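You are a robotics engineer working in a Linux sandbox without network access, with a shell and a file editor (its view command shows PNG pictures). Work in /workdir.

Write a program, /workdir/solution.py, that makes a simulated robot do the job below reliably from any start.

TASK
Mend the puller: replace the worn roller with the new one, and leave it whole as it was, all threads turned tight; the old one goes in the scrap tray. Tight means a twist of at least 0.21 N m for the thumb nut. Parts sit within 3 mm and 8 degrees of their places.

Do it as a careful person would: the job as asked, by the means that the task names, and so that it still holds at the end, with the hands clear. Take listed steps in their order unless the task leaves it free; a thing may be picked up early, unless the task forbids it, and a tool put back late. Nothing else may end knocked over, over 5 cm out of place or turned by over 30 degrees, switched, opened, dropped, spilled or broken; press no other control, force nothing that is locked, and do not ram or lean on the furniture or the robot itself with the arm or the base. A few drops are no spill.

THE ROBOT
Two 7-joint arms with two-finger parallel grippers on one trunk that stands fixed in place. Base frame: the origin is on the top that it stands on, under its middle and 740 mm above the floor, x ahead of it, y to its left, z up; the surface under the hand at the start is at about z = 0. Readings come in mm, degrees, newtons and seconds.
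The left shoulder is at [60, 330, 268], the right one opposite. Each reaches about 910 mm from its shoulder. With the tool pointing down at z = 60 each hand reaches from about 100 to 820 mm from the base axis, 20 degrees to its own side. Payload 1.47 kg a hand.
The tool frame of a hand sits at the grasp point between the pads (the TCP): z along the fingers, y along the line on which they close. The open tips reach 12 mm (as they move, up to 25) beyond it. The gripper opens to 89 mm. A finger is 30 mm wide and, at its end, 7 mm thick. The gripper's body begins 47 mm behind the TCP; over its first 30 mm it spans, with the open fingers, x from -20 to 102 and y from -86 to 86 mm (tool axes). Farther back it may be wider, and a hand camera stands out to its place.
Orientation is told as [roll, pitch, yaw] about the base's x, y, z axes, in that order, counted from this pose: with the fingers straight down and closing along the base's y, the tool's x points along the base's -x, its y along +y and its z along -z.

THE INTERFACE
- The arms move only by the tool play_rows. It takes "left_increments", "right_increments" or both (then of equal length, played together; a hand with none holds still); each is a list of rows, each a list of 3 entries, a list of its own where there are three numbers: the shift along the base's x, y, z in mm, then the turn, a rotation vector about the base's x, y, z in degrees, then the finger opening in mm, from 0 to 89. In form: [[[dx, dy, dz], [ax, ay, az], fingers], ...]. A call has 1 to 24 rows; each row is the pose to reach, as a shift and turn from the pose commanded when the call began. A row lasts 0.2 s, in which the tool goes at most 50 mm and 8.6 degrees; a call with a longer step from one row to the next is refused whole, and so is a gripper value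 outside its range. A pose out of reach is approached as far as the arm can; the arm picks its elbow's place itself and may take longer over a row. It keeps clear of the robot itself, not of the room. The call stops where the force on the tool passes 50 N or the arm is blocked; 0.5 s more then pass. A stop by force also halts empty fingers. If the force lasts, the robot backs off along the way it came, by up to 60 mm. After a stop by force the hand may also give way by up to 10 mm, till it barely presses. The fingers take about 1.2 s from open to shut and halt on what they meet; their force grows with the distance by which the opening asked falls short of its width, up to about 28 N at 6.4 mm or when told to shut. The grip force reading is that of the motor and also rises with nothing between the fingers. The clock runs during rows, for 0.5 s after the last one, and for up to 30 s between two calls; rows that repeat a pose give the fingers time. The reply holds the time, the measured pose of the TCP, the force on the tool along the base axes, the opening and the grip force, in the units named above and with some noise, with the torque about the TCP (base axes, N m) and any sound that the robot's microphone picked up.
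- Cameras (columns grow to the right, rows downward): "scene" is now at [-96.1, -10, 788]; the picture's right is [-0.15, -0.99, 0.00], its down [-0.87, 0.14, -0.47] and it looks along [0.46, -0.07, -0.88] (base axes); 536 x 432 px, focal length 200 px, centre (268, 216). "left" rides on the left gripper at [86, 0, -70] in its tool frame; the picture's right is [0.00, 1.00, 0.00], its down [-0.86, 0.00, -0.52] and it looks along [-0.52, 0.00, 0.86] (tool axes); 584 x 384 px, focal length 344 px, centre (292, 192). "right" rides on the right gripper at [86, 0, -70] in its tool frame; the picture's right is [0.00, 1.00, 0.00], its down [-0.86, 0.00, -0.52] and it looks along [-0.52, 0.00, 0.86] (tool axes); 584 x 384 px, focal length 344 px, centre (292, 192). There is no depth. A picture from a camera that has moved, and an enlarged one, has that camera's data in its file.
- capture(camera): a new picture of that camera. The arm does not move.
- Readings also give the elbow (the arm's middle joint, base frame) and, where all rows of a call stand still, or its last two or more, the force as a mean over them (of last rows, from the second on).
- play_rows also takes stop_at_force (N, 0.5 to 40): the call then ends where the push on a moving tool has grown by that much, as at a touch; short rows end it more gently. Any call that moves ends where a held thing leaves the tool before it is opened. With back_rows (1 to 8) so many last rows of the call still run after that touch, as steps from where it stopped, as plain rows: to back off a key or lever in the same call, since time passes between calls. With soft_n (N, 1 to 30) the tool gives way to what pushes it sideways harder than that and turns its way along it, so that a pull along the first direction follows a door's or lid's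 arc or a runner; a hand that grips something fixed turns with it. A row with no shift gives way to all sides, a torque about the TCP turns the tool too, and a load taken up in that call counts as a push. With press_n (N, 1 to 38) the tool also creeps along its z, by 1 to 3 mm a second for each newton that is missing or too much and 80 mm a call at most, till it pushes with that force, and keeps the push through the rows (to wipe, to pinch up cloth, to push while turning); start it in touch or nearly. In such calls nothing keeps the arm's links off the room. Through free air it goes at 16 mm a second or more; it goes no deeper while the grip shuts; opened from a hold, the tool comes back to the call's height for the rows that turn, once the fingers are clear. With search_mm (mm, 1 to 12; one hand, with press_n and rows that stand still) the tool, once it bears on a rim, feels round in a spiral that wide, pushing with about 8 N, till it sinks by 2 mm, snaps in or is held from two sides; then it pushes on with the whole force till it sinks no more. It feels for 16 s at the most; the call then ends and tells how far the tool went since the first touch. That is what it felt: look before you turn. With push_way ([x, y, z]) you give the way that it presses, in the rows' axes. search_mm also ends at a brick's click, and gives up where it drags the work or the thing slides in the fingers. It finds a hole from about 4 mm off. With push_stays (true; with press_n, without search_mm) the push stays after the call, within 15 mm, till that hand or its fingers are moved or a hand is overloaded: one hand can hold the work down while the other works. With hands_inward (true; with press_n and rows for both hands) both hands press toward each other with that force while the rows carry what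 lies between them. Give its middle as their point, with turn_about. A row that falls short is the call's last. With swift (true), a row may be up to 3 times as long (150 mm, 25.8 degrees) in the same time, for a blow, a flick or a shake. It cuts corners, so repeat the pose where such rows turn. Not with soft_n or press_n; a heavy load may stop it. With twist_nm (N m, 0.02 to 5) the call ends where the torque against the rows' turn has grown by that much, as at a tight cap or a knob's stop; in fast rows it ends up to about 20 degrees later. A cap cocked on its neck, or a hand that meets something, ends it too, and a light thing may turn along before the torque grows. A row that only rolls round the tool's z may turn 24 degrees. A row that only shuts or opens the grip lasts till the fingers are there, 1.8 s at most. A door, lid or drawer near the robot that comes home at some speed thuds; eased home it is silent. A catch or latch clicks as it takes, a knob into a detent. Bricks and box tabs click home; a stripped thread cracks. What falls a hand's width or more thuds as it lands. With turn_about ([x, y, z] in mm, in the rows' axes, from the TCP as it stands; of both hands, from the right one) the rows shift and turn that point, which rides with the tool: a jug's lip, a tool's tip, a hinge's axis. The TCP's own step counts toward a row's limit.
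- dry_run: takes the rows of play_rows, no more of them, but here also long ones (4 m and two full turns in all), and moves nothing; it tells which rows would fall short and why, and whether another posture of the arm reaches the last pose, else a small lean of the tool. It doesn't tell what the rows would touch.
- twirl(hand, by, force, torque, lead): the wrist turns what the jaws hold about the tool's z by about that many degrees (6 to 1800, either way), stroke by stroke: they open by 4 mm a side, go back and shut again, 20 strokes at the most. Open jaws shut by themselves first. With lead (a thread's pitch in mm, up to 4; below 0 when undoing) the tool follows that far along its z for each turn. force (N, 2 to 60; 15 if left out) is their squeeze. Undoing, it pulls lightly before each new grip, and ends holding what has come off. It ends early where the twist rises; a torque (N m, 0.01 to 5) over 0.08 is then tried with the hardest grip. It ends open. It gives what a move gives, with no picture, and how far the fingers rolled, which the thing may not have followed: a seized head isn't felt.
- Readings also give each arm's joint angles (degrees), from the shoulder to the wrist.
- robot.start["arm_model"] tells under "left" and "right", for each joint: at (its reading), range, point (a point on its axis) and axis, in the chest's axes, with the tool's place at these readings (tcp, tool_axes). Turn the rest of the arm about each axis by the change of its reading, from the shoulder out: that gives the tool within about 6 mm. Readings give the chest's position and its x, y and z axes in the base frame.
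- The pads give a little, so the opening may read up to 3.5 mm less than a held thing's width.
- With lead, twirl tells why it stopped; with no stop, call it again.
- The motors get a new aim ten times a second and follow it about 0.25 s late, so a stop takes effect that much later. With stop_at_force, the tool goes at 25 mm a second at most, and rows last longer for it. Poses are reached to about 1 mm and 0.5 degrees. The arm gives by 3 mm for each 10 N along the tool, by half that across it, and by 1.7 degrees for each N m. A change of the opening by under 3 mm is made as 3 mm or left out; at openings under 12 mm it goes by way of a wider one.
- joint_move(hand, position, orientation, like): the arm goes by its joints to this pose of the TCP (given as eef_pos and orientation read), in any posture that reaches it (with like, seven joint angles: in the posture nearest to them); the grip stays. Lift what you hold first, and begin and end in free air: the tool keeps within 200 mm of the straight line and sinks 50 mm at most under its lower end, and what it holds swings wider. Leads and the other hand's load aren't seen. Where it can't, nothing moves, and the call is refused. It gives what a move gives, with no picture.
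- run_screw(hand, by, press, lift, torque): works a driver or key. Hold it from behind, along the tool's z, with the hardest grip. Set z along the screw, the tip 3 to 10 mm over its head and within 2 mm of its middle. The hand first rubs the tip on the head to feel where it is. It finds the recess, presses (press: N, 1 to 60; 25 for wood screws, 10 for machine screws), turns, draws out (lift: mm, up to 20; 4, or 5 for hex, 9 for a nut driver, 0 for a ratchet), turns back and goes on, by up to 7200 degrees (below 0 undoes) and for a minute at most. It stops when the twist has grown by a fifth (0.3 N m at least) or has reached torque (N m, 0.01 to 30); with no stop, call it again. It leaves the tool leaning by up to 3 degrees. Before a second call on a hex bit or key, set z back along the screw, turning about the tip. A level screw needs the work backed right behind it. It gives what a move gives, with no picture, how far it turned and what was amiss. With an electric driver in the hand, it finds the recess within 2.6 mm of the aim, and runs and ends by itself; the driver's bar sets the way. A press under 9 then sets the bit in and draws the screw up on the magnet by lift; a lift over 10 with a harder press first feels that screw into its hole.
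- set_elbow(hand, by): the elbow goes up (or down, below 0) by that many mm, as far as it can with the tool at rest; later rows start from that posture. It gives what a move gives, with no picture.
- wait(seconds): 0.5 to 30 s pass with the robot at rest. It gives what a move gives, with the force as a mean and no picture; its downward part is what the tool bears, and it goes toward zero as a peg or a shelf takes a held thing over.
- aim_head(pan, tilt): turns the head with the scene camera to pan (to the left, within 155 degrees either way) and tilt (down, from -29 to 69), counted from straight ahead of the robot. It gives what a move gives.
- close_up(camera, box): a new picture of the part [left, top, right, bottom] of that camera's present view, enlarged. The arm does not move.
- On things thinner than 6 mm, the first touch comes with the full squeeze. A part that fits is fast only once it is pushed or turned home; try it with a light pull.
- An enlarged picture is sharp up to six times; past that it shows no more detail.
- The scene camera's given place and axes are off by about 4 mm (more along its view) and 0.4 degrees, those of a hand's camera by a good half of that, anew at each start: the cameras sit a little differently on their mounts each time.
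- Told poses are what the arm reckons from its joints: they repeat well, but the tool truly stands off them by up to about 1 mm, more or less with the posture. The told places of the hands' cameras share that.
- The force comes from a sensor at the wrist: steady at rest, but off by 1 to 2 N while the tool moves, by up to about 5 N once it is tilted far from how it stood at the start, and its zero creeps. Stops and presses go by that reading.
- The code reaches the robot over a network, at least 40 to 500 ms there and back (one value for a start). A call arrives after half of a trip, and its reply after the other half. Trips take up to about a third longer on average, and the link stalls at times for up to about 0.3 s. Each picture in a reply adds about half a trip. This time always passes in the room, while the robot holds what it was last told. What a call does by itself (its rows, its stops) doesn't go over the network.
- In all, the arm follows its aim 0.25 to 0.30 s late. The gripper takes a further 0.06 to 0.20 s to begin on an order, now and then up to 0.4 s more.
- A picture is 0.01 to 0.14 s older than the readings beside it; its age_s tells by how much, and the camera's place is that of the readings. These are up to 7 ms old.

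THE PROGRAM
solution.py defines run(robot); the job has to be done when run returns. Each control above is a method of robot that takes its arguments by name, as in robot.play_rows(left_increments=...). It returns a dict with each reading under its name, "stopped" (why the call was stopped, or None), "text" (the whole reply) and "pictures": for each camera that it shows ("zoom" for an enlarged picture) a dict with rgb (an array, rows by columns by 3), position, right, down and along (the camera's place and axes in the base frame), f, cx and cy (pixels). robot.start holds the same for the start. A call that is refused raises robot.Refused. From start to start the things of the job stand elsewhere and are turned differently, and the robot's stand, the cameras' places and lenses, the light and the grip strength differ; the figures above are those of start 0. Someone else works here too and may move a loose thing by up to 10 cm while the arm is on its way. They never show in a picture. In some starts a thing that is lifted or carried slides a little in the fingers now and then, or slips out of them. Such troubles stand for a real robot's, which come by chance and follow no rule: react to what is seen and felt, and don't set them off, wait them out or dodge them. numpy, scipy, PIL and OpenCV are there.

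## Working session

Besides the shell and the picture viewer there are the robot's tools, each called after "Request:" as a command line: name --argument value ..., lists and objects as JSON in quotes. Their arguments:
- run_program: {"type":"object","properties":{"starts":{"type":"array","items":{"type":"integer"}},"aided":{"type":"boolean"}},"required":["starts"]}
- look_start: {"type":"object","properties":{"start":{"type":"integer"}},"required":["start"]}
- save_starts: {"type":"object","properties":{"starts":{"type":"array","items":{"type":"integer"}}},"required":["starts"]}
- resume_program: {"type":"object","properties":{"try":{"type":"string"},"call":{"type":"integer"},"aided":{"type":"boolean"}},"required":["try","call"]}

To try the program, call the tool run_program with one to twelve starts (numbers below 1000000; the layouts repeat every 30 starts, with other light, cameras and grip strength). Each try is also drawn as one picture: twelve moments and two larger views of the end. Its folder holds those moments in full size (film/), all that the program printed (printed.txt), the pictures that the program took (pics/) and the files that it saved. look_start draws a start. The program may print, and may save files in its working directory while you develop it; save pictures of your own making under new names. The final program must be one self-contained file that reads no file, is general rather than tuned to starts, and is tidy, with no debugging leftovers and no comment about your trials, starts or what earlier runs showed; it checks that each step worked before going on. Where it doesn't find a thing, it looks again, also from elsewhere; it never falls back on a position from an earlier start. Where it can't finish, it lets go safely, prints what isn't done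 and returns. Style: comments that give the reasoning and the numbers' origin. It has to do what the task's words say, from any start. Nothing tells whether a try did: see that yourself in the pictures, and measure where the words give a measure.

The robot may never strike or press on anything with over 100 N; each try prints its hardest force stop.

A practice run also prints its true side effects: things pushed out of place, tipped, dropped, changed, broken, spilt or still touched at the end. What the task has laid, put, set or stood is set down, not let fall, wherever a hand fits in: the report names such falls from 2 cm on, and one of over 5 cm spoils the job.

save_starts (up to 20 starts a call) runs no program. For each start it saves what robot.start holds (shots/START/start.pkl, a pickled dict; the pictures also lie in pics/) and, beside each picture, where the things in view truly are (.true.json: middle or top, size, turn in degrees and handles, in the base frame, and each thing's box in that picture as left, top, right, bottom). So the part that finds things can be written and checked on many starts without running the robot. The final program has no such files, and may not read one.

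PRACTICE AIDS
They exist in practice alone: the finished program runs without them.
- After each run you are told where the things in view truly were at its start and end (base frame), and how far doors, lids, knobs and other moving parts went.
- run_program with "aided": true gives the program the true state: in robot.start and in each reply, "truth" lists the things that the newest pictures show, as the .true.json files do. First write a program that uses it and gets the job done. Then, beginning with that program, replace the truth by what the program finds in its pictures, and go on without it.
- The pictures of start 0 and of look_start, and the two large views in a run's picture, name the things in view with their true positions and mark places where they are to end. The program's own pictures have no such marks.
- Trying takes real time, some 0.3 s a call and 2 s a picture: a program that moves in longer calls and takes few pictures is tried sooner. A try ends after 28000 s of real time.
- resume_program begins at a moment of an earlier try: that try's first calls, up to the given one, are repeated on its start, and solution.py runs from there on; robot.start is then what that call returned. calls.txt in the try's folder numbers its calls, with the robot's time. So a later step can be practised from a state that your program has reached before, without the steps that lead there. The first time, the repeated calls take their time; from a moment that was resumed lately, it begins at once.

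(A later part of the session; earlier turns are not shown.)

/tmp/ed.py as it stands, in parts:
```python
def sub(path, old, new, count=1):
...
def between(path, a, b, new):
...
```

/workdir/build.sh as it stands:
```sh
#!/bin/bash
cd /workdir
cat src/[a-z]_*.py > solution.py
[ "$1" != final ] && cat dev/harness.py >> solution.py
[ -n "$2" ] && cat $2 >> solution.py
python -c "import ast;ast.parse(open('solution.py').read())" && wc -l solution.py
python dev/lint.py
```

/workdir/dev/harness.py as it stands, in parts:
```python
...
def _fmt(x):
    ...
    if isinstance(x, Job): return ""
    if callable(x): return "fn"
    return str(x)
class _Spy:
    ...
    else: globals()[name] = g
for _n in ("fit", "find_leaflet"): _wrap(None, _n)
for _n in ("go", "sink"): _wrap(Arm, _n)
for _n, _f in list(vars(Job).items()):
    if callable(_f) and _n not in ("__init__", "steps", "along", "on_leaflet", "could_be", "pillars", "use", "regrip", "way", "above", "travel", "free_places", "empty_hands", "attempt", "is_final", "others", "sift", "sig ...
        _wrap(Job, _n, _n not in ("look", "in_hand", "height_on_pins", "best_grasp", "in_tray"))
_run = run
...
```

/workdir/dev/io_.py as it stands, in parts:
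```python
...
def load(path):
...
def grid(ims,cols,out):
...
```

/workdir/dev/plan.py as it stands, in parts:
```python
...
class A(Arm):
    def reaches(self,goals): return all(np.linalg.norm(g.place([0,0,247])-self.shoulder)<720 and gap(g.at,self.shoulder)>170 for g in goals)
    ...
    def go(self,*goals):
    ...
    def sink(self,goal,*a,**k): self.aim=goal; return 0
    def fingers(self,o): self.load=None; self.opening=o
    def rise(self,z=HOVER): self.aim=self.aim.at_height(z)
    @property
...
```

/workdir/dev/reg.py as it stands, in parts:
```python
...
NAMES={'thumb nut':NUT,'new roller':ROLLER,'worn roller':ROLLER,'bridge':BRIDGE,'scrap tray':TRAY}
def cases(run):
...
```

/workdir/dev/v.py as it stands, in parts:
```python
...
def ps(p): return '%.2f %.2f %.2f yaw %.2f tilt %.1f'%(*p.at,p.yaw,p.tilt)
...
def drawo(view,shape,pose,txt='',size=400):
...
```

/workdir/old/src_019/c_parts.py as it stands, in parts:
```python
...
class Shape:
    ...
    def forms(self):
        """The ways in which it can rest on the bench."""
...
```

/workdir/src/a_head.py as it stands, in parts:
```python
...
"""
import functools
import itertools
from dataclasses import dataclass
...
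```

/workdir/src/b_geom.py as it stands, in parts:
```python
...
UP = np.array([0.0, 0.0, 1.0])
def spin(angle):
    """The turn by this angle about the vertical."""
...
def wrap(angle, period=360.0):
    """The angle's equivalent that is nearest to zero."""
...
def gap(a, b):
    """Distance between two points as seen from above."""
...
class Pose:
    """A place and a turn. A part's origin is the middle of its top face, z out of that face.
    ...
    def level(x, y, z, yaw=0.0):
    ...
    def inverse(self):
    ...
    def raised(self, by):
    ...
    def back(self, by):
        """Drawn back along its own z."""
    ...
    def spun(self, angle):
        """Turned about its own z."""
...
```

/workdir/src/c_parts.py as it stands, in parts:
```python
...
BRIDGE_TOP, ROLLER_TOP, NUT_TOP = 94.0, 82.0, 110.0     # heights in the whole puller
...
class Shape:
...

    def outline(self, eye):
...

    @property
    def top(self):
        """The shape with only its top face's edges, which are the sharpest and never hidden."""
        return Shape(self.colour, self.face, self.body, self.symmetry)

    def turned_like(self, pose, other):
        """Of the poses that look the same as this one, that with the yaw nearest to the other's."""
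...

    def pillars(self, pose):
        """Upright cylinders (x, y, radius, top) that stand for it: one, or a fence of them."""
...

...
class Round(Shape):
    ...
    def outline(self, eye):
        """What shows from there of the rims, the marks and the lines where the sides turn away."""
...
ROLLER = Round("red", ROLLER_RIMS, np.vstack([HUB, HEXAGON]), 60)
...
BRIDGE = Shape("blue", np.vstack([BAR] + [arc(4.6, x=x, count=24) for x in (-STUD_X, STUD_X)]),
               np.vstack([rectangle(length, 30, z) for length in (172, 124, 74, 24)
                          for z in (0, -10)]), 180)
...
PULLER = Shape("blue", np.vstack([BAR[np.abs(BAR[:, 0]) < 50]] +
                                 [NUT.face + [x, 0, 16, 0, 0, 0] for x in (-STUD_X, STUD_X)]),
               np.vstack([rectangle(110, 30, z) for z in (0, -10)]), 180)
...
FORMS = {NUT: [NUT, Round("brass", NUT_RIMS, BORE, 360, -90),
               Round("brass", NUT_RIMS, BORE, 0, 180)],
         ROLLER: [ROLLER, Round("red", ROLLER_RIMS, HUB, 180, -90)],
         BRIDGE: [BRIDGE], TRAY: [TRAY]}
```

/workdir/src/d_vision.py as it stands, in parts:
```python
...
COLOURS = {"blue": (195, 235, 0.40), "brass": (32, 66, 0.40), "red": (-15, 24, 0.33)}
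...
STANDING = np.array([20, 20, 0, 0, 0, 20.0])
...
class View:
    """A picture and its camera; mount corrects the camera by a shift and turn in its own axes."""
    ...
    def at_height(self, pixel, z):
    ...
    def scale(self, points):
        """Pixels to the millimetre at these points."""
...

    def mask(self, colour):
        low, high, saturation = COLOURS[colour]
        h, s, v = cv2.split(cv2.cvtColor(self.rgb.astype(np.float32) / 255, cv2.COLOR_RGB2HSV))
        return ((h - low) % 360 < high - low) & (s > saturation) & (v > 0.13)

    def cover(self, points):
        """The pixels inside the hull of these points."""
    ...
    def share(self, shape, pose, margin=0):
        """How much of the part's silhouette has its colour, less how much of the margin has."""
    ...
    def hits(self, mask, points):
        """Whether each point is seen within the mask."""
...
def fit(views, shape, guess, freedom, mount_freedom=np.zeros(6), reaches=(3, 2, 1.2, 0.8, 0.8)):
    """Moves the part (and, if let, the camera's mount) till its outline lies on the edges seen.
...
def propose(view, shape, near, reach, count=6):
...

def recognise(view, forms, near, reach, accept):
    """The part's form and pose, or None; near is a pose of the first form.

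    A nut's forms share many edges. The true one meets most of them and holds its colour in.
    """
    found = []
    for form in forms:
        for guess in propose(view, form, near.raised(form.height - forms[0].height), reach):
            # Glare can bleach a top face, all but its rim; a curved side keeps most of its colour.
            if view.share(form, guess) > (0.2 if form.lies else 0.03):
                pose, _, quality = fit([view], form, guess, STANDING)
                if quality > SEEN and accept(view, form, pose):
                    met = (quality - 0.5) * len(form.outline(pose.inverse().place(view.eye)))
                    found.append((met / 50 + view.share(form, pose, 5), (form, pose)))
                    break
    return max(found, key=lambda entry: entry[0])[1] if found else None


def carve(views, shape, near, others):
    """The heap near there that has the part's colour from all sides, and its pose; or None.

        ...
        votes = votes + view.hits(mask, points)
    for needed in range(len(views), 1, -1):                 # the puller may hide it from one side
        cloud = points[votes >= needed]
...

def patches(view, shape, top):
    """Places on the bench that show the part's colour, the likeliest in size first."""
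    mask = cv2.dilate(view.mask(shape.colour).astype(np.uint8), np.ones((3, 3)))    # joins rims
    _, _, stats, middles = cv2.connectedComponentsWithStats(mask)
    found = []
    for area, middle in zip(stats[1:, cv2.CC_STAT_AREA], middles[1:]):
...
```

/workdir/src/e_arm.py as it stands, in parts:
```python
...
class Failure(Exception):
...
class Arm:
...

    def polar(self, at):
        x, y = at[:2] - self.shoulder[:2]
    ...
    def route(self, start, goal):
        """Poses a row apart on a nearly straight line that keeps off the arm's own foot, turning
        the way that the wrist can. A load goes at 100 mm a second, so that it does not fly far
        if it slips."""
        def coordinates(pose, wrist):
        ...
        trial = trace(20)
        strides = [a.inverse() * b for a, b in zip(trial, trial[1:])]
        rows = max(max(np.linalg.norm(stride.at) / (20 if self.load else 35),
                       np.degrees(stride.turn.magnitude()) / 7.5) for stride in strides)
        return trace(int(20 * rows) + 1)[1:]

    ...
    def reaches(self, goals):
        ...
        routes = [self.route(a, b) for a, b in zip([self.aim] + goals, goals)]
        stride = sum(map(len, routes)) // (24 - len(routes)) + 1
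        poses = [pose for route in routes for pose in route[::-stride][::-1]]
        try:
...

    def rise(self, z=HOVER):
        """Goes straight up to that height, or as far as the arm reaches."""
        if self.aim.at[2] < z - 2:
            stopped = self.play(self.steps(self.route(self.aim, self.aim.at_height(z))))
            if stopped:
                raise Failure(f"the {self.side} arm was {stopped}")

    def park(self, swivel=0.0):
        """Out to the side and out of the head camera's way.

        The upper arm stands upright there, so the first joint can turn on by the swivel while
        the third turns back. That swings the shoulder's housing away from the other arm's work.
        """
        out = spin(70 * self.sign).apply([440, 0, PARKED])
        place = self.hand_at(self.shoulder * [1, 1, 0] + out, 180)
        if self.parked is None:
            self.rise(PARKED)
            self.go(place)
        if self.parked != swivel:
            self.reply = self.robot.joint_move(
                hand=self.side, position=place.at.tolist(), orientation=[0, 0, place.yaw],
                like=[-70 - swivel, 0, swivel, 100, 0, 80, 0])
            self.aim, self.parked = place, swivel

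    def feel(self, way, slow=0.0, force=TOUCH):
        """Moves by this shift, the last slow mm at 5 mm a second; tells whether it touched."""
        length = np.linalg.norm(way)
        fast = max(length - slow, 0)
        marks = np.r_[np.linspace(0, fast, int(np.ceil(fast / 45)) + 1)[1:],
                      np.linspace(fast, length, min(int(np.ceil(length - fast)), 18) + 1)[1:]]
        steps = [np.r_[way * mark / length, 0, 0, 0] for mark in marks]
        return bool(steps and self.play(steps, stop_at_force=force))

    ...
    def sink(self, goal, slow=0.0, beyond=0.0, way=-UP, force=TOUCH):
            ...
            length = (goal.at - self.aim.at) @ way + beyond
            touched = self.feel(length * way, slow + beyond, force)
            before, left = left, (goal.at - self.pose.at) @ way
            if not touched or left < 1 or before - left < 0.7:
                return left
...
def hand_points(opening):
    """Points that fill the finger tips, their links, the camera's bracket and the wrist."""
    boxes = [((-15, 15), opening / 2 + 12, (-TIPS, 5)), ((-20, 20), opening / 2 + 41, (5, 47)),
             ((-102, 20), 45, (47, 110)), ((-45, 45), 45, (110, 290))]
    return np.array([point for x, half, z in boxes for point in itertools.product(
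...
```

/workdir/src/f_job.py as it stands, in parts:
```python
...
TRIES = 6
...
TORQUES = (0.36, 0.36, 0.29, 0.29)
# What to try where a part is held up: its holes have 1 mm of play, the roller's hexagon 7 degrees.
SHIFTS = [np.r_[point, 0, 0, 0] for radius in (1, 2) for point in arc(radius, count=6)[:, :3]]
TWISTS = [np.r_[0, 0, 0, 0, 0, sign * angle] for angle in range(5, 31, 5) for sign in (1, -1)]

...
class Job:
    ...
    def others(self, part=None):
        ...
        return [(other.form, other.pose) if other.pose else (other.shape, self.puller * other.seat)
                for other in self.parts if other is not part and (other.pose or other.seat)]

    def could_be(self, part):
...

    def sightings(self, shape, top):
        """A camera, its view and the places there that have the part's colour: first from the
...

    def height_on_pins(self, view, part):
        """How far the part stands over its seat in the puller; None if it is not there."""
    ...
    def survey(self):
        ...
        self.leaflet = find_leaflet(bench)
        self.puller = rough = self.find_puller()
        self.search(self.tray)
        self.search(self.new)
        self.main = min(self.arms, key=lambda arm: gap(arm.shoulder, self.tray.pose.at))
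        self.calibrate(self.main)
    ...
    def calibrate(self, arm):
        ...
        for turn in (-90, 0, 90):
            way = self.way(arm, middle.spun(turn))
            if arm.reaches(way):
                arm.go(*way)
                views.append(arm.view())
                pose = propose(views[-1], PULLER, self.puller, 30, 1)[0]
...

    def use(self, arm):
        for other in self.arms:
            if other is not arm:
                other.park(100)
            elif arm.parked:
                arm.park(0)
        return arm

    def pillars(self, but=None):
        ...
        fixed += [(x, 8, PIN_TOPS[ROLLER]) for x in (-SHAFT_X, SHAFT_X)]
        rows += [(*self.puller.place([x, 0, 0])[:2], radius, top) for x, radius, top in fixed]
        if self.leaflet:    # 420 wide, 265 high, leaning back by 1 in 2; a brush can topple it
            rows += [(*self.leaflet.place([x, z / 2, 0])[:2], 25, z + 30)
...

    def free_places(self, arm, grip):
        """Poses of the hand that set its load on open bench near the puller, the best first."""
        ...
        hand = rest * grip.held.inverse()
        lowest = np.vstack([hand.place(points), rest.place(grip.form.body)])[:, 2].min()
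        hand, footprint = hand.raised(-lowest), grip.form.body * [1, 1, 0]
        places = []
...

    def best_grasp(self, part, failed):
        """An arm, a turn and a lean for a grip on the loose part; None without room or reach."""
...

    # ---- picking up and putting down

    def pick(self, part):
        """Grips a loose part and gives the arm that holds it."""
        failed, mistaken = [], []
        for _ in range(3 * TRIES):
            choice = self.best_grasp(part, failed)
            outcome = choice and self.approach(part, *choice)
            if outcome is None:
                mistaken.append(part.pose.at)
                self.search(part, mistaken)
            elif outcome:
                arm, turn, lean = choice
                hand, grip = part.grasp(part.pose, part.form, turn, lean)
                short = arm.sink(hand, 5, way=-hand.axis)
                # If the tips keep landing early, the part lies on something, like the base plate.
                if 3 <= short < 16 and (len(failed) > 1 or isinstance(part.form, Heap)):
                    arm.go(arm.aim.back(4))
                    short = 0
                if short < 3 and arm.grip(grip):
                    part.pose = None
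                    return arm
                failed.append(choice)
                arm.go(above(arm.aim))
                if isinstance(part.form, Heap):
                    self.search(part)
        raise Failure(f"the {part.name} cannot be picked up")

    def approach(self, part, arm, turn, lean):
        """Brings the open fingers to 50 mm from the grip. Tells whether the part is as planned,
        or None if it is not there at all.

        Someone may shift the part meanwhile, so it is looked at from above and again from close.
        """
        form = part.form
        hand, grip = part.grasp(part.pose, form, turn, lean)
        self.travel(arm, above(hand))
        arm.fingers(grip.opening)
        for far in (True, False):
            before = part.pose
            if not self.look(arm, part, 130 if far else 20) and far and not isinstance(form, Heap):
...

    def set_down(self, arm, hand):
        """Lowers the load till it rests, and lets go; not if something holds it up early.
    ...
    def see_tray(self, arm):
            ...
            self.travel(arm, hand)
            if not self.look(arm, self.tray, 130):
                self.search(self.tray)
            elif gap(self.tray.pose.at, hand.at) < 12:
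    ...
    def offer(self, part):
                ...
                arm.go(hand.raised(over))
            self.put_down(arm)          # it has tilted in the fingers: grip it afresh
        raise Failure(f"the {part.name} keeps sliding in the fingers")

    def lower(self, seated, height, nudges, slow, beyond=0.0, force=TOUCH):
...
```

```bash
cd /workdir && python - <<'E'
exec(open('/tmp/ed.py').read())
sub('a_head.py','import functools\n','import contextlib\nimport functools\n')
# ---- shapes
sub('c_parts.py','''    def pillars(self, pose):''','''    def agrees(self, pose, other):
        """Whether two sightings can be of one pose; either may be 4 mm and 15 degrees off."""
        turn = wrap(self.turned_like(pose, other).yaw - other.yaw)
        return gap(pose.at, other.at) < 8 and abs(turn) <= 30

    def pillars(self, pose):''')
# ---- vision
between('d_vision.py','def recognise(','def carve(','''def recognise(view, forms, near, reach, accept):
    """The part's form and pose, or None; near is a pose of the first form.

    Glare can bleach a top face, and knurls blur the outline of a nut on its side, so edges and
    colour make up for each other. A nut's forms share many edges; the true one meets most.
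    """
    found = []
    for form in forms:
        for guess in propose(view, form, near.raised(form.height - forms[0].height), reach):
            if not form.lies or view.share(form, guess) > 0.2:
                pose, _, quality = fit([view], form, guess, STANDING)
                colour = view.share(form, pose, 5)
                if quality + 0.3 * max(colour, 0) > 0.83 and accept(view, form, pose):
                    met = (quality - 0.5) * len(form.outline(pose.inverse().place(view.eye)))
                    found.append((met / 50 + colour, (form, pose)))
                    break
    return max(found, key=lambda entry: entry[0])[1] if found else None


''')
sub('d_vision.py','''    def mask(self, colour):
        low, high, saturation = COLOURS[colour]
        h, s, v = cv2.split(cv2.cvtColor(self.rgb.astype(np.float32) / 255, cv2.COLOR_RGB2HSV))
        return ((h - low) % 360 < high - low) & (s > saturation) & (v > 0.13)
''','''    def mask(self, colour, known=()):
        """The pixels of that colour, but for those of known things, given by points round each."""
        low, high, saturation = COLOURS[colour]
        h, s, v = cv2.split(cv2.cvtColor(self.rgb.astype(np.float32) / 255, cv2.COLOR_RGB2HSV))
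        mask = ((h - low) % 360 < high - low) & (s > saturation) & (v > 0.13)
        for points in known:
            mask &= ~self.cover(points)
        return mask
''')
between('d_vision.py','def carve(','    for needed in range','''def carve(views, shape, near, known):
    """The heap near there that has the part's colour from all sides, and its pose; or None."""
    points = np.mgrid[-120:121:3, -120:121:3, 2:150:3].reshape(3, -1).T + near.at * [1, 1, 0]
    votes = 0
    for view in views:
        side = int(7 * view.scale(near.at)) | 1             # fills in bores and glints
        mask = cv2.morphologyEx(view.mask(shape.colour, known).astype(np.uint8), cv2.MORPH_CLOSE,
                                np.ones((side, side))) > 0
        votes = votes + view.hits(mask, points)
''')
sub('d_vision.py','''def patches(view, shape, top):
    """Places on the bench that show the part's colour, the likeliest in size first."""
    mask = cv2.dilate(view.mask(shape.colour).astype(np.uint8), np.ones((3, 3)))    # joins rims
    _, _, stats, middles = cv2.connectedComponentsWithStats(mask)
''','''def patches(view, shape, top, known):
    """Places on the bench that show the part's colour, the likeliest in size first."""
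    mask = view.mask(shape.colour, known).astype(np.uint8)
    _, _, stats, middles = cv2.connectedComponentsWithStats(cv2.dilate(mask, np.ones((3, 3))))
''')
# ---- arm
between('e_arm.py','    def rise(','    def feel(','''    def rise(self, z=HOVER):
        """Goes straight up to that height, or as far as the arm reaches."""
        by = z - self.aim.at[2]
        if by > 2:
            marks = np.linspace(0, by, int(by / self.stride) + 2)[1:]
            stopped = self.play([np.r_[mark * UP, 0, 0, 0] for mark in marks])
            if stopped:
                raise Failure(f"the {self.side} arm was {stopped}")

    def park(self, swivel=0.0):
        """Out to the side and out of the head camera's way, in the arm's usual posture.

        The upper arm stands upright there, so the first joint can turn on by the swivel while
        the third turns back. That swings the shoulder's housing away from the other arm's work.
        """
        out = spin(70 * self.sign).apply([440, 0, PARKED])
        place = self.hand_at(self.shoulder * [1, 1, 0] + out, 180)
        if self.parked is None:
            self.rise(PARKED)
            if self.reaches([place]):       # else the joints have wound up, and find their own way
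                self.go(place)
        if self.parked != swivel:
            with contextlib.suppress(self.robot.Refused):       # any posture will do at a pinch
                self.reply = self.robot.joint_move(
                    hand=self.side, position=place.at.tolist(), orientation=[0, 0, place.yaw],
                    like=[-70 - swivel, 0, swivel, 100, 0, 80, 0])
            self.aim, self.parked = self.pose, swivel

''')
sub('e_arm.py','''    def polar(self, at):''','''    @property
    def stride(self):
        """A row's length. A load goes at 100 mm a second, so as not to fly far if it slips."""
        return 20 if self.load else 35

    def polar(self, at):''')
sub('e_arm.py','''        the way that the wrist can. A load goes at 100 mm a second, so that it does not fly far
        if it slips."""''','''        the way that the wrist can."""''')
sub('e_arm.py','''        strides = [a.inverse() * b for a, b in zip(trial, trial[1:])]
        rows = max(max(np.linalg.norm(stride.at) / (20 if self.load else 35),
                       np.degrees(stride.turn.magnitude()) / 7.5) for stride in strides)
''','''        legs = [a.inverse() * b for a, b in zip(trial, trial[1:])]
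        rows = max(max(np.linalg.norm(leg.at) / self.stride, np.degrees(leg.turn.magnitude()) / 7.5)
                   for leg in legs)
''')
sub('e_arm.py','''        stride = sum(map(len, routes)) // (24 - len(routes)) + 1
        poses = [pose for route in routes for pose in route[::-stride][::-1]]''','''        skip = sum(map(len, routes)) // (24 - len(routes)) + 1
        poses = [pose for route in routes for pose in route[::-skip][::-1]]''')
sub('e_arm.py','''tells whether it touched."""''','''tells what stopped it, if so."""''')
sub('e_arm.py','''        return bool(steps and self.play(steps, stop_at_force=force))''','''        return self.play(steps, stop_at_force=force) if steps else None''')
sub('e_arm.py','''            touched = self.feel(length * way, slow + beyond, force)
            before, left = left, (goal.at - self.pose.at) @ way
            if not touched or left < 1 or before - left < 0.7:''','''            stopped = self.feel(length * way, slow + beyond, force)
            before, left = left, (goal.at - self.pose.at) @ way
            if not stopped or "blocked" in stopped or left < 1 or before - left < 0.7:''')
sub('e_arm.py','''    """Points that fill the finger tips, their links, the camera's bracket and the wrist."""
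    boxes = [((-15, 15), opening / 2 + 12, (-TIPS, 5)), ((-20, 20), opening / 2 + 41, (5, 47)),
             ((-102, 20), 45, (47, 110)), ((-45, 45), 45, (110, 290))]''','''    """Points that fill the finger tips, their links, the camera's bracket, the flange and the
    wrist, whose joint stands 76 mm to whichever side the forearm comes from."""
    boxes = [((-15, 15), opening / 2 + 12, (-TIPS, 5)), ((-20, 20), opening / 2 + 41, (5, 47)),
             ((-102, 20), 45, (47, 110)), ((-45, 45), 45, (110, 200)), ((-105, 105), 105, (210, 280))]''')
# ---- job
between('f_job.py','    def sightings(','    def height_on_pins(','''    def sightings(self, shape, top, known=()):
        """A camera, its view and a place there that has the part's colour: first from the head,
        then from the hands, which go over the bench for what the head cannot see."""
        def sifted(places):
            return [near for k, near in enumerate(places) if not self.on_leaflet(near.at)
                    and all(gap(near.at, earlier.at) > 20 for earlier in places[:k])][:6]

        whole, bench = self.overview()
        for near in sifted(patches(bench, shape, top, known) + patches(whole, shape, top, known)):
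            yield "scene", whole, near
        for y, x in itertools.product((-80, 80, -240, 240, -400, 400), (200, 340, 480)):
            arm = self.arms[0 if y > 100 else 1]
            if self.visit(arm, arm.hand_at(np.array([x, y, PARKED]), 180)):
                view = arm.view()
                for near in sifted(patches(view, shape, top, known)):
                    yield arm.side, view, near

    def find(self, name, shape, top, accept=lambda *_: True):
        """The pose of something that stands upright, from one close-up of it."""
        for camera, view, near in self.sightings(shape, top):
            close = enlarge(self.robot, camera, view, near, shape.radius + 60)
            found = recognise(close, [shape], near, 45, accept)
            if found:
                return found[1]
        raise Failure(f"the {name} is not to be found")

    def locate(self, part):
        part.form = part.shape
        part.pose = self.find(part.name, part.shape, part.shape.height, self.could_be(part))

    def search(self, part):
        """Finds a part that may have fallen or rolled, and how it rests: where it last was, at any
        patch of its colour that no known thing makes, or in the tray, whose yellow hides a nut."""
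        # The worn roller's orange can pass for red or brass. The places are good to 10 mm.
        known = [pose.place(form.body + 10 * np.sign(form.body - form.body.mean(0)))
                 for form, pose in self.others(part)
                 if part.shape is not BRIDGE and form.colour in (part.shape.colour, "red")]
        patched = (near for _, _, near in self.sightings(part.shape, part.shape.height, known))
        for near in filter(None, itertools.chain([part.pose], patched, [self.tray.pose])):
            found = self.examine(part, near.at_height(part.shape.height), known)
            if found:
                part.form, part.pose = found
                return
        raise Failure(f"the {part.name} is not to be found")

    def examine(self, part, near, known):
        """The form and pose on which two views of the place agree; else a heap there, or None."""
        views = self.views_round(near)
        finds = [recognise(view, FORMS[part.shape], near, 90, self.could_be(part)) for view in views]
        for (form, a), (other, b) in itertools.combinations(filter(None, finds), 2):
            if form is other and form.agrees(a, b):
                return form, Pose((a.at + b.at) / 2, a.turn)
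        return carve(views, part.shape, near, known)

    def views_round(self, near):
        """Close-ups of a place from up to three sides; the camera stands 170 mm out from it."""
        views = []
        arms = sorted(self.arms,
                      key=lambda arm: gap(arm.shoulder, near.at) - 300 * (arm is self.main))
        for arm, wrist in itertools.product(arms, (60, 180, 300, 240, 120)):
            hand = arm.hand_at(near.at_height(HOVER + 60).at, wrist) * Pose.level(-85, 0, 0)
            if len(views) < 3 and all(abs(wrap(hand.yaw - view.hand.yaw)) > 45 for view in views) \\
                    and self.visit(arm, hand):
                views.append(enlarge(self.robot, arm.side, arm.view(), near, 110))
        return views

    def look(self, arm, part):
        """Finds a loose part anew from above, as someone may have shifted it by 100 mm; tells
        whether it is seen, and rests as it was thought to."""
        view, near = arm.view(), part.pose.at_height(part.shape.height)
        found = recognise(view, FORMS[part.shape], near, 130, self.could_be(part))
        if found is None or found[0] is not part.form:
            return False
        pose = found[1]
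        if part.form is ROLLER:         # the bore's corners need more pixels
            close = enlarge(self.robot, arm.side, view, pose, 30)
            pose = fit([close], ROLLER.top, pose, STANDING)[0]
        part.pose = part.form.turned_like(pose, part.pose)
        return True

    def look_close(self, arm, part):
        """Measures a loose part from just over it; tells whether it is still there. If it is
        partly hidden, its colour has to do for that."""
        view, form = arm.view(), part.form
        if not isinstance(form, Heap):
            found = recognise(view, [form], part.pose, 10,
                              lambda view, form, pose: form.agrees(pose, part.pose))
            if found:
                part.pose = form.turned_like(found[1], part.pose)
                return True
        return view.share(form, part.pose) > 0.15

''')
sub('f_job.py','''        self.puller = rough = self.find_puller()
        self.search(self.tray)
        self.search(self.new)
''','''        self.puller = rough = self.find("puller", PULLER, BRIDGE_TOP)
        self.locate(self.tray)
        self.locate(self.new)
''')
sub('f_job.py','''            way = self.way(arm, middle.spun(turn))
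            if arm.reaches(way):
                arm.go(*way)
                views''','''            if self.visit(arm, middle.spun(turn)):
                views''')
between('f_job.py','    def use(','    def pillars(','''    def use(self, arm):
        self.arms[arm is self.arms[0]].park(100)
        if arm.parked:
            arm.park(0)
        return arm

''')
sub('f_job.py','''        rows += [(*self.puller.place([x, 0, 0])[:2], radius, top) for x, radius, top in fixed]
''','''        if self.puller:
            rows += [(*self.puller.place([x, 0, 0])[:2], radius, top) for x, radius, top in fixed]
''')
sub('f_job.py','''                for other in self.parts if other is not part and (other.pose or other.seat)]''','''                for other in self.parts
                if other is not part and (other.pose or other.seat and self.puller)]''')
sub('f_job.py','''    def free_places(''','''    def visit(self, arm, goal):
        """Takes the empty hand there if it has room and reach, and tells whether it has."""
        if clearance(goal.place(hand_points(arm.opening)), self.pillars()) < 0:
            return False
        way = self.way(arm, goal)
        if not arm.reaches(way):
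            return False
        arm.go(*way)
        return True

    def free_places(''')
sub('f_job.py','''        lowest = np.vstack([hand.place(points), rest.place(grip.form.body)])[:, 2].min()
''','''        gripper = hand.place(points[points[:, 2] < 200])
        lowest = np.vstack([gripper, rest.place(grip.form.body)])[:, 2].min()
''')
between('f_job.py','    def best_grasp(','    def set_down(','''    # ---- picking up and putting down

    def approach(self, part, failed):
        """Brings a hand over a loose part for the best grip; gives the arm, turn and lean."""
        pillars, options = self.pillars(part), []
        for choice in itertools.product(self.arms, part.form.grip_turns, LEANS):
            arm, turn, lean = choice
            hand, grip = part.grasp(part.pose, part.form, turn, lean)
            room = clearance(hand.place(hand_points(grip.opening)), pillars)
            strain = abs(arm.wrist(hand) - 180)
            # The pillars are drawn generously, and a touch only stops the hand.
            if strain < 160 and grip.width < 75 and room > -30:
                score = min(3 * room, room, 15) - strain / 30 - grip.held.tilt / 5 \\
                    - abs(lean) / 30 - grip.width / 10 - 20 * failed.count(choice) \\
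                    + 15 * (arm is self.main) + 15 * self.is_final(arm, grip) \\
                    + 30 * (grip.form is not part.form) \\
                    + 5 * (part is self.bridge and turn == 0)       # the way round that it was
                options.append((score, choice, hand))
        for _, choice, hand in sorted(options, key=lambda option: -option[0]):
            arm = choice[0]
            way = self.way(arm, above(hand))
            if arm.reaches(way + [hand]):
                arm.go(*way)
                return choice
        raise Failure(f"the {part.name} lies where no hand gets at it")

    def take(self, part, arm, turn, lean, doubtful):
        """Goes down on a loose part, with a last look 50 mm short; tells whether it is gripped."""
        hand, grip = part.grasp(part.pose, part.form, turn, lean)
        arm.fingers(grip.opening)
        if arm.sink(hand.back(50), way=-hand.axis) > 2 or not self.look_close(arm, part):
            return False
        hand, grip = part.grasp(part.pose, part.form, turn, lean)
        arm.go(hand.back(50))
        short = arm.sink(hand, 5, way=-hand.axis)
        if 3 <= short < 16 and doubtful:    # it may lie on something, like the base plate
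            arm.go(arm.aim.back(4))
            short = 0
        return short < 3 and arm.grip(grip)

    def pick(self, part):
        """Grips a loose part and gives the arm that holds it."""
        failed = []
        if not self.look(self.approach(part, failed)[0], part):
            self.search(part)
        for _ in range(2 * TRIES):
            choice = self.approach(part, failed)
            arm = choice[0]
            if self.take(part, *choice, len(failed) > 1 or isinstance(part.form, Heap)):
                part.pose = None
                return arm
            failed.append(choice)
            arm.go(above(arm.aim))
            self.search(part)
        raise Failure(f"the {part.name} cannot be picked up")

''')
sub('f_job.py','''TWISTS = ''','''LEANS = (0, 15, -15, 30, -30, 45, -45)  # of the hand, for a part that lies awkwardly
TWISTS = ''')
s=open('src/f_job.py').read(); l='''LEANS = (0, 15, -15, 30, -30, 45, -45)  # of the hand, for a part that lies awkwardly\n'''
s=s.replace(l,'').replace('# What to try where a part is held up',l+'# What to try where a part is held up'); open('src/f_job.py','w').write(s)
sub('f_job.py','''            if not self.look(arm, self.tray, 130):
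                self.search(self.tray)''','''            if not self.look(arm, self.tray):
                self.locate(self.tray)''')
sub('f_job.py','''            self.put_down(arm)          # it has tilted in the fingers: grip it afresh
''','''            self.put_down(arm)          # it has tilted in the fingers: grip it afresh
            self.search(part)
''')
sub('/workdir/dev/harness.py','"sift", "sightings", "spot", "overview"','"sightings", "visit", "overview"')
sub('/workdir/dev/harness.py','''("look", "in_hand", "height_on_pins", "best_grasp", "in_tray")''','''("look", "look_close", "in_hand", "height_on_pins", "in_tray")''')
sub('/workdir/dev/harness.py','''    if callable(x): return "fn"''','''    if callable(x): return "fn"
    if isinstance(x, np.ndarray) and x.size > 6: return "array"''')
sub('/workdir/dev/harness.py','for _n in ("fit", "find_leaflet")','for _n in ("fit", "find_leaflet", "recognise", "carve")')
E
./build.sh dev; cat dev/ev.py dev/lg.sh dev/plan.py
```

```text
1613 solution.py
long 821
long 993
import sys,re
# ev.py RUN [FROM TO]: the main events, one short line each
run=sys.argv[1]; a,b=(int(sys.argv[2]),int(sys.argv[3])) if sys.argv[2:] else (0,1e9); last=None; out=[]
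for l in open(f'/workdir/runs/{run}/log.txt'):
    if not re.match(r' *\d+ ',l): print(l.rstrip()); continue
    n=int(l.split()[0]); t=' '.join(l.split()[2:])
    if not a<=n<=b: continue
    if t.startswith('!!'):
        k=(n,' '.join(t.split()[2:]))
        if k!=last: out.append('%d %s'%(n,t))
        last=k
    elif t.startswith('<< best_grasp'): out.append('%d G%s'%(n,t.split('=')[-1]))
    elif t.startswith('<< look') and 'False' in t: out.append('%d blind%s'%(n,t.split()[-3][:-1]))
    elif t.startswith(('>> search','>> put_down','>> find_heap','<< pick','>> lift_off','>> lower','>> tighten')): out.append('%d %s'%(n,t.split()[1]))
    elif t.startswith(('<< find_heap','<< found')): out.append('%d %s %s'%(n,t.split()[1],t.split('=')[-1]))
    elif t.startswith(('capture','close_up','aim_head')) and n>40:
        for m in re.finditer(r'([a-z]+ [a-z]+) \[([-\d., ]+)\] y([-\d.]+) t([\d.]+)',t):
            if m.group(1).split()[-1] in('nut','roller','bridge','tray','leaflet') and 'knurled' not in m.group(1): out.append('%d {%s %s y%d t%d}'%(n,m.group(1).replace('thumb ','').replace('bearing ','').replace(' roller',''),m.group(2).replace('.0','').replace(',',''),float(m.group(3)),float(m.group(4))))
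    elif re.search(r'(stopped|blocked)',t) and 'play' in t and 'left the tool' not in t and 'stop_at_force' not in t and 'twist_nm' not in t: out.append('%d STOP'%n)
print(' | '.join(out))
#!/bin/bash
# lg.sh RUN FROM TO [width]
awk -v a=$2 -v b=$3 '$1>=a && $1<=b' /workdir/runs/$1/log.txt | sed -e 's/, / /g' -e 's/\.0\([] ]\)/\1/g' -e "s/'stop_at_force': 4/SF/" -e 's/the force on the tool changed[^]]*/TOUCH/' -e 's/  */ /g' | cut -c1-${4:-200}
exec(open('/workdir/dev/v.py').read())
import pickle,time
class Fake:
    class Refused(Exception): pass
    def __init__(s,n): s.start=pickle.load(open(f'/workdir/shots/{n}/start.pkl','rb'))
class A(Arm):
    def reaches(self,goals): return all(np.linalg.norm(g.place([0,0,247])-self.shoulder)<720 and gap(g.at,self.shoulder)>170 for g in goals)
    def park(self,swivel=0): pass
    def go(self,*goals):
        for g in goals: self.trail+=self.route(self.aim,g); self.aim=g; self.reply=dict(self.reply); self.reply[self.side+'_joint angles']=[0]*6+[self.sign*(self.wrist(g)-180)]
    def sink(self,goal,*a,**k): self.aim=goal; return 0
    def fingers(self,o): self.load=None; self.opening=o
    def rise(self,z=HOVER): self.aim=self.aim.at_height(z)
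    @property
    def pose(self): return self.aim if hasattr(self,'aim') else Arm.pose.fget(self)
def job_for(n):
    t=truth(n); r=Fake(n); j=Job(r); j.arms=[A(r,'left'),A(r,'right')]; j.main=j.arms[1]
    for a in j.arms: a.trail=[]
    c=t['bearing bridge']['centre']; j.puller=Pose.level(c[0],c[1],94,90)
    j.tray.form=TRAY; j.tray.pose=Pose.level(c[0]+30,c[1]-270,40,-92)
    c=t['new roller']['centre']; j.new.form=ROLLER; j.new.pose=Pose.level(c[0],c[1],60,t['new roller']['yaw'])
    l=t['film puller leaflet']; j.leaflet=Pose.level(*l['centre'][:2],0,l['yaw'])*Pose.level(0,-87,0)
    _,grip=j.bridge.grasp(ORIGIN,BRIDGE); j.main.opening=89
    j.kept_free=BRIDGE.pillars(j.free_places(j.main,grip)[0]*grip.held)
    return j
def P(p): return (int((520-p[1])*0.4),int((680-p[0])*0.4))
def show(j,txt):
    im=np.full((290,416,3),255,np.uint8)
    for x,y,r,top in j.pillars(): cv2.circle(im,P((x,y)),int(r*0.4),(int(200-top*0.6),)*3,-1)
    for p in j.main.trail: cv2.circle(im,P(p.at),1,(255,0,0) if p.at[2]>185 else (0,0,255),-1)
    for i,t in enumerate(txt): cv2.putText(im,t,(3,14+14*i),0,0.42,(0,120,0),1)
    return im
if __name__=='__main__':
    ims=[]
    for n in (map(int,sys.argv[1:]) if sys.argv[1:] else range(30)):
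        j=job_for(n); arm=j.main; txt=[str(n)]; t0=time.time()
        for part in j.nuts+[j.bridge]:
            seat=j.puller*part.seat
            h=arm.hand_at(seat.at,STROKE_FROM+STROKE) if part.shape is NUT else arm.along(seat)
            hand,grip=part.grasp(h,part.shape); arm.go(hand.at_height(149)); arm.trail=[] if part is j.nuts[0] else arm.trail
            arm.load=grip; arm.opening=0
            try: j.put_down(arm)
            except Failure as e: txt.append('FAIL'); continue
            pil=j.pillars(part); hand=arm.aim.at_height(27)
            txt[0]+=' | %d %d'%(clearance(np.array(part.form.pillars(part.pose))[:,:3]*[1,1,0],pil)-6,clearance(hand.place(hand_points(50)),pil))
        g=[]
        for part in [j.new,j.bridge]+j.nuts:
            try: a,turn,lean=j.best_grasp(part,[]); g.append('%s%d'%(a.side[0],lean))
            except Exception as e: g.append('X')
            keep=part.pose; part.pose=None; part.keep=keep
        for part in [j.new,j.bridge]+j.nuts: part.pose=part.keep
        txt.append(' '.join(g)); print(txt,'%.1fs'%(time.time()-t0)); ims.append(show(j,txt))
    grid(ims,5 if len(ims)>12 else 4,'/tmp/m.png')
```

```bash
cd /workdir && sed -n '821p;993p' solution.py; OMP_NUM_THREADS=1 timeout 560 python dev/reg.py all '020*' '022*' 2>&1 | tail -70
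```

```text
             ((-102, 20), 45, (47, 110)), ((-45, 45), 45, (110, 200)), ((-105, 105), 105, (210, 280))]
        finds = [recognise(view, FORMS[part.shape], near, 90, self.could_be(part)) for view in views]
('bridge', 0) 31 err med 1.0 max 23.1 q [0.63 0.85 1.  ] t max 0.3
('new roller', 0) 67 err med 1.2 max 10.3 q [0.94 0.97 0.99] t max 0.8
('new roller', 1) 18 err med 1.7 max 9.9 q [0.73 0.85 0.96] t max 1.0
('scrap tray', 0) 10 err med 2.1 max 6.2 q [0.81 0.81 0.85] t max 0.3
('thumb nut', 0) 78 err med 0.8 max 12.7 q [0.78 0.89 0.96] t max 1.1
('thumb nut', 1) 43 err med 1.4 max 9.8 q [0.64 0.66 0.85] t max 1.1
('thumb nut', 2) 10 err med 1.2 max 9.6 q [0.88 0.88 0.94] t max 0.9
('worn roller', 0) 3 err med 1.3 max 2.0 q [0.93 0.93 0.95] t max 0.7
('worn roller', 1) 6 err med 1.0 max 2.7 q [0.89 0.9  0.94] t max 0.7
BAD 022_start11 245 thumb nut want 1 got None err 0.0 q 0.00
BAD 022_start11 419 thumb nut want -1 got 2 err 8.4 q 0.84
BAD 022_start11 424 thumb nut want -1 got 2 err 1.0 q 0.75
BAD 022_start19 188 worn roller want -1 got None err 0.0 q 0.00
BAD 022_start19 193 worn roller want -1 got None err 0.0 q 0.00
BAD 022_start19 208 worn roller want -1 got None err 0.0 q 0.00
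BAD 022_start19 232 worn roller want -1 got None err 0.0 q 0.00
BAD 022_start19 235 worn roller want -1 got None err 0.0 q 0.00
BAD 022_start19 473 thumb nut want 0 got None err 0.0 q 0.00
BAD 022_start19 742 thumb nut want 0 got None err 0.0 q 0.00
BAD 022_start24 157 thumb nut want 1 got None err 0.0 q 0.00
BAD 022_start28 279 thumb nut want 1 got 2 err 4.9 q 0.70
BAD 022_start28 287 thumb nut want 1 got 2 err 4.4 q 0.65
BAD 022_start28 435 thumb nut want 0 got None err 0.0 q 0.00
BAD 022_start6 179 worn roller want -1 got None err 0.0 q 0.00
BAD 022_start6 197 worn roller want -1 got None err 0.0 q 0.00
BAD 022_start6 204 worn roller want -1 got None err 0.0 q 0.00
BAD 022_start6 368 thumb nut want 1 got None err 0.0 q 0.00
BAD 022_start6 953 thumb nut want 1 got 0 err 7.4 q 0.63
BAD 022_start6 978 thumb nut want 1 got 0 err 8.6 q 0.64
```

```bash
cd /workdir && OMP_NUM_THREADS=1 python /tmp/b.py 022_start11:245 022_start19:473 022_start19:742 022_start24:157 022_start28:279 022_start28:287 022_start28:435 022_start6:368 022_start6:953 022_start6:978 022_start11:419 022_start11:424
```

```text
(no output)
```

View /tmp/m.png

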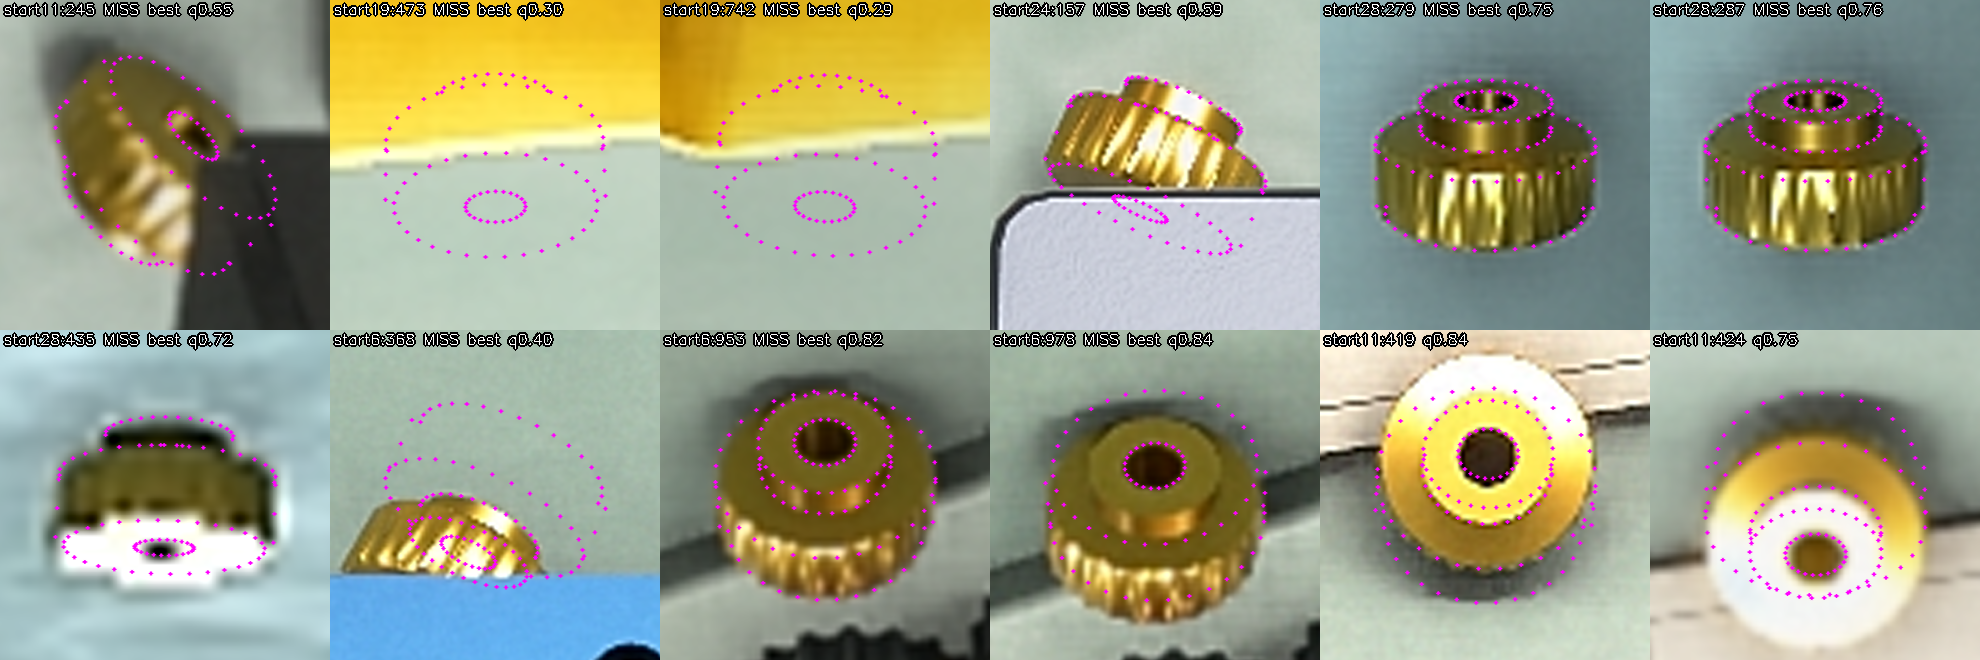

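```bash
cd /workdir && cat > /tmp/d.py <<'E'
import sys
args=sys.argv[1:]; sys.argv=sys.argv[:1]
exec(open('/workdir/dev/reg.py').read().split("if __name__")[0])
ims=[]
for a in args:
    run,n=a.split(':'); case=[c for c in cases(run) if c[1]==int(n)][0]
    run,n,f,name,reach,mount,c,yaw,tilt=case; shape=NAMES[name]; v=View(load(f),mount); near=Pose.level(c[0]+5,c[1]-4,shape.height)
    print(a,c,yaw,tilt,reach,'scale',v.scale(c))
    for k,form in enumerate(FORMS[shape]):
        for i,g in enumerate(propose(v,form,near.raised(form.height-shape.height),reach)[:3]):
            p,_,q=fit([v],form,g,STANDING); col=v.share(form,p,5); met=(q-.5)*len(form.outline(p.inverse().place(v.eye)))/50
            print('  ',k,ps(g),'->',ps(p),'q %.2f col %.2f met %.2f'%(q,col,met))
            if i==0: ims.append(drawo(v,form,p,'%s %d q%.2f'%(a[4:],k,q),330))
grid(ims,6,'/tmp/m.png')
E
OMP_NUM_THREADS=1 python /tmp/d.py 022_start28:279 022_start6:953 022_start6:978 022_start28:435
```

```text
022_start28:279 [143. -68.  14.] -160.0 90.0 130 scale 1.3729942493334042
   0 142.80 -64.20 16.00 yaw 0.00 tilt 0.0 -> 142.73 -64.60 16.00 yaw 4.69 tilt 0.0 q 0.60 col 0.60 met 0.16
   0 135.87 -74.60 16.00 yaw 0.00 tilt 0.0 -> 135.88 -74.05 16.00 yaw -0.02 tilt 0.0 q 0.40 col 0.07 met -0.17
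   0 152.33 -59.87 16.00 yaw 0.00 tilt 0.0 -> 152.03 -58.73 16.00 yaw 4.13 tilt 0.0 q 0.35 col 0.08 met -0.25
   1 149.73 -63.33 30.40 yaw 7.68 tilt 0.0 -> 149.69 -62.00 30.40 yaw 12.32 tilt 0.0 q 0.47 col 0.11 met -0.04
   1 163.60 -58.13 30.40 yaw -152.69 tilt 0.0 -> 164.54 -57.88 30.40 yaw -158.35 tilt 0.0 q 0.52 col -0.25 met 0.04
   1 137.60 -68.53 30.40 yaw 30.71 tilt 0.0 -> 137.41 -69.26 30.40 yaw 30.94 tilt 0.0 q 0.57 col 0.17 met 0.16
   2 141.07 -63.33 16.00 yaw 0.00 tilt 0.0 -> 141.46 -63.37 16.00 yaw -0.51 tilt 0.0 q 0.66 col 0.63 met 0.41
   2 139.33 -73.73 16.00 yaw 0.00 tilt 0.0 -> 138.98 -73.19 16.00 yaw 1.92 tilt 0.0 q 0.52 col 0.07 met 0.05
   2 151.47 -68.53 16.00 yaw 0.00 tilt 0.0 -> 151.88 -68.15 16.00 yaw 1.36 tilt 0.0 q 0.39 col 0.04 met -0.29
022_start6:953 [283.  12.  14.] -116.0 90.0 130 scale 1.3274795524323828
   0 291.47 7.13 16.00 yaw 0.00 tilt 0.0 -> 291.91 7.24 16.00 yaw -2.08 tilt 0.0 q 0.64 col -0.00 met 0.22
   0 276.73 14.93 16.00 yaw 0.00 tilt 0.0 -> 276.30 15.08 16.00 yaw -8.99 tilt 0.0 q 0.62 col 0.86 met 0.21
   0 266.33 19.27 16.00 yaw 0.00 tilt 0.0 -> 266.20 19.59 16.00 yaw -0.65 tilt 0.0 q 0.47 col 0.14 met -0.06
   1 284.53 11.47 30.40 yaw 145.89 tilt 0.0 -> 283.98 10.97 30.40 yaw 153.48 tilt 0.0 q 0.75 col 0.64 met 0.40
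   1 290.60 31.40 30.40 yaw -106.62 tilt 0.0 -> 290.97 32.09 30.40 yaw -109.53 tilt 0.0 q 0.45 col -0.28 met -0.13
   1 274.13 9.73 30.40 yaw -106.62 tilt 0.0 -> 273.89 9.23 30.40 yaw -108.37 tilt 0.0 q 0.51 col 0.04 met 0.03
   2 292.33 7.13 16.00 yaw 0.00 tilt 0.0 -> 291.91 7.27 16.00 yaw -2.57 tilt 0.0 q 0.58 col -0.13 met 0.21
   2 281.07 11.47 16.00 yaw 0.00 tilt 0.0 -> 280.61 12.18 16.00 yaw 0.38 tilt 0.0 q 0.57 col 0.25 met 0.18
   2 269.80 18.40 16.00 yaw 0.00 tilt 0.0 -> 269.74 18.03 16.00 yaw -0.47 tilt 0.0 q 0.58 col 0.67 met 0.21
022_start6:978 [283.  12.  14.] -116.0 90.0 130 scale 1.2954379965570824
   0 289.73 6.27 16.00 yaw 0.00 tilt 0.0 -> 290.10 6.09 16.00 yaw -4.50 tilt 0.0 q 0.63 col -0.03 met 0.21
   0 274.13 14.93 16.00 yaw 0.00 tilt 0.0 -> 274.61 13.83 16.00 yaw 8.51 tilt 0.0 q 0.64 col 0.80 met 0.24
   0 263.73 18.40 16.00 yaw 0.00 tilt 0.0 -> 263.14 18.17 16.00 yaw 2.04 tilt 0.0 q 0.47 col 0.11 met -0.06
   1 282.80 10.60 30.40 yaw 145.89 tilt 0.0 -> 282.36 9.80 30.40 yaw 153.38 tilt 0.0 q 0.78 col 0.58 met 0.44
   1 272.40 8.00 30.40 yaw -106.62 tilt 0.0 -> 271.91 7.78 30.40 yaw -109.31 tilt 0.0 q 0.54 col 0.01 met 0.10
   1 293.20 27.93 30.40 yaw -106.62 tilt 0.0 -> 293.28 28.67 30.40 yaw -110.97 tilt 0.0 q 0.48 col -0.28 met -0.04
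   2 290.60 6.27 16.00 yaw 0.00 tilt 0.0 -> 289.98 5.98 16.00 yaw 0.62 tilt 0.0 q 0.58 col -0.16 met 0.20
   2 279.33 9.73 16.00 yaw 0.00 tilt 0.0 -> 278.23 10.91 16.00 yaw -0.55 tilt 0.0 q 0.58 col 0.25 met 0.22
   2 267.20 17.53 16.00 yaw 0.00 tilt 0.0 -> 267.53 17.29 16.00 yaw 4.19 tilt 0.0 q 0.54 col 0.63 met 0.11
022_start28:435 [365. 147.   8.] -106.0 0.0 130 scale 0.5012280196279814
   0 365.67 152.53 16.00 yaw 0.00 tilt 0.0 -> 365.37 153.78 16.00 yaw 1.38 tilt 0.0 q 0.66 col 0.40 met 0.33
   0 365.67 141.27 16.00 yaw 0.00 tilt 0.0 -> 364.90 143.87 16.00 yaw 6.49 tilt 0.0 q 0.70 col 0.40 met 0.40
   0 367.40 162.93 16.00 yaw 0.00 tilt 0.0 -> 365.71 154.42 16.00 yaw -0.54 tilt 0.0 q 0.70 col 0.41 met 0.42
   1 370.00 129.13 30.40 yaw -6.80 tilt 0.0 -> 370.51 137.36 30.40 yaw -1.35 tilt 0.0 q 0.25 col 0.13 met -0.58
   1 369.13 118.73 30.40 yaw -6.80 tilt 0.0 -> 369.31 115.21 30.40 yaw -5.42 tilt 0.0 q 0.31 col 0.13 met -0.46
   1 358.73 127.40 30.40 yaw -175.72 tilt 0.0 -> 357.64 125.98 30.40 yaw 177.22 tilt 0.0 q 0.46 col 0.16 met -0.07
   2 364.80 141.27 16.00 yaw 0.00 tilt 0.0 -> 364.69 141.89 16.00 yaw -0.54 tilt 0.0 q 0.61 col 0.35 met 0.28
   2 365.67 151.67 16.00 yaw 0.00 tilt 0.0 -> 365.48 157.27 16.00 yaw 2.83 tilt 0.0 q 0.65 col 0.40 met 0.38
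   2 366.53 162.07 16.00 yaw 0.00 tilt 0.0 -> 366.14 162.95 16.00 yaw 0.12 tilt 0.0 q 0.62 col 0.41 met 0.30
```

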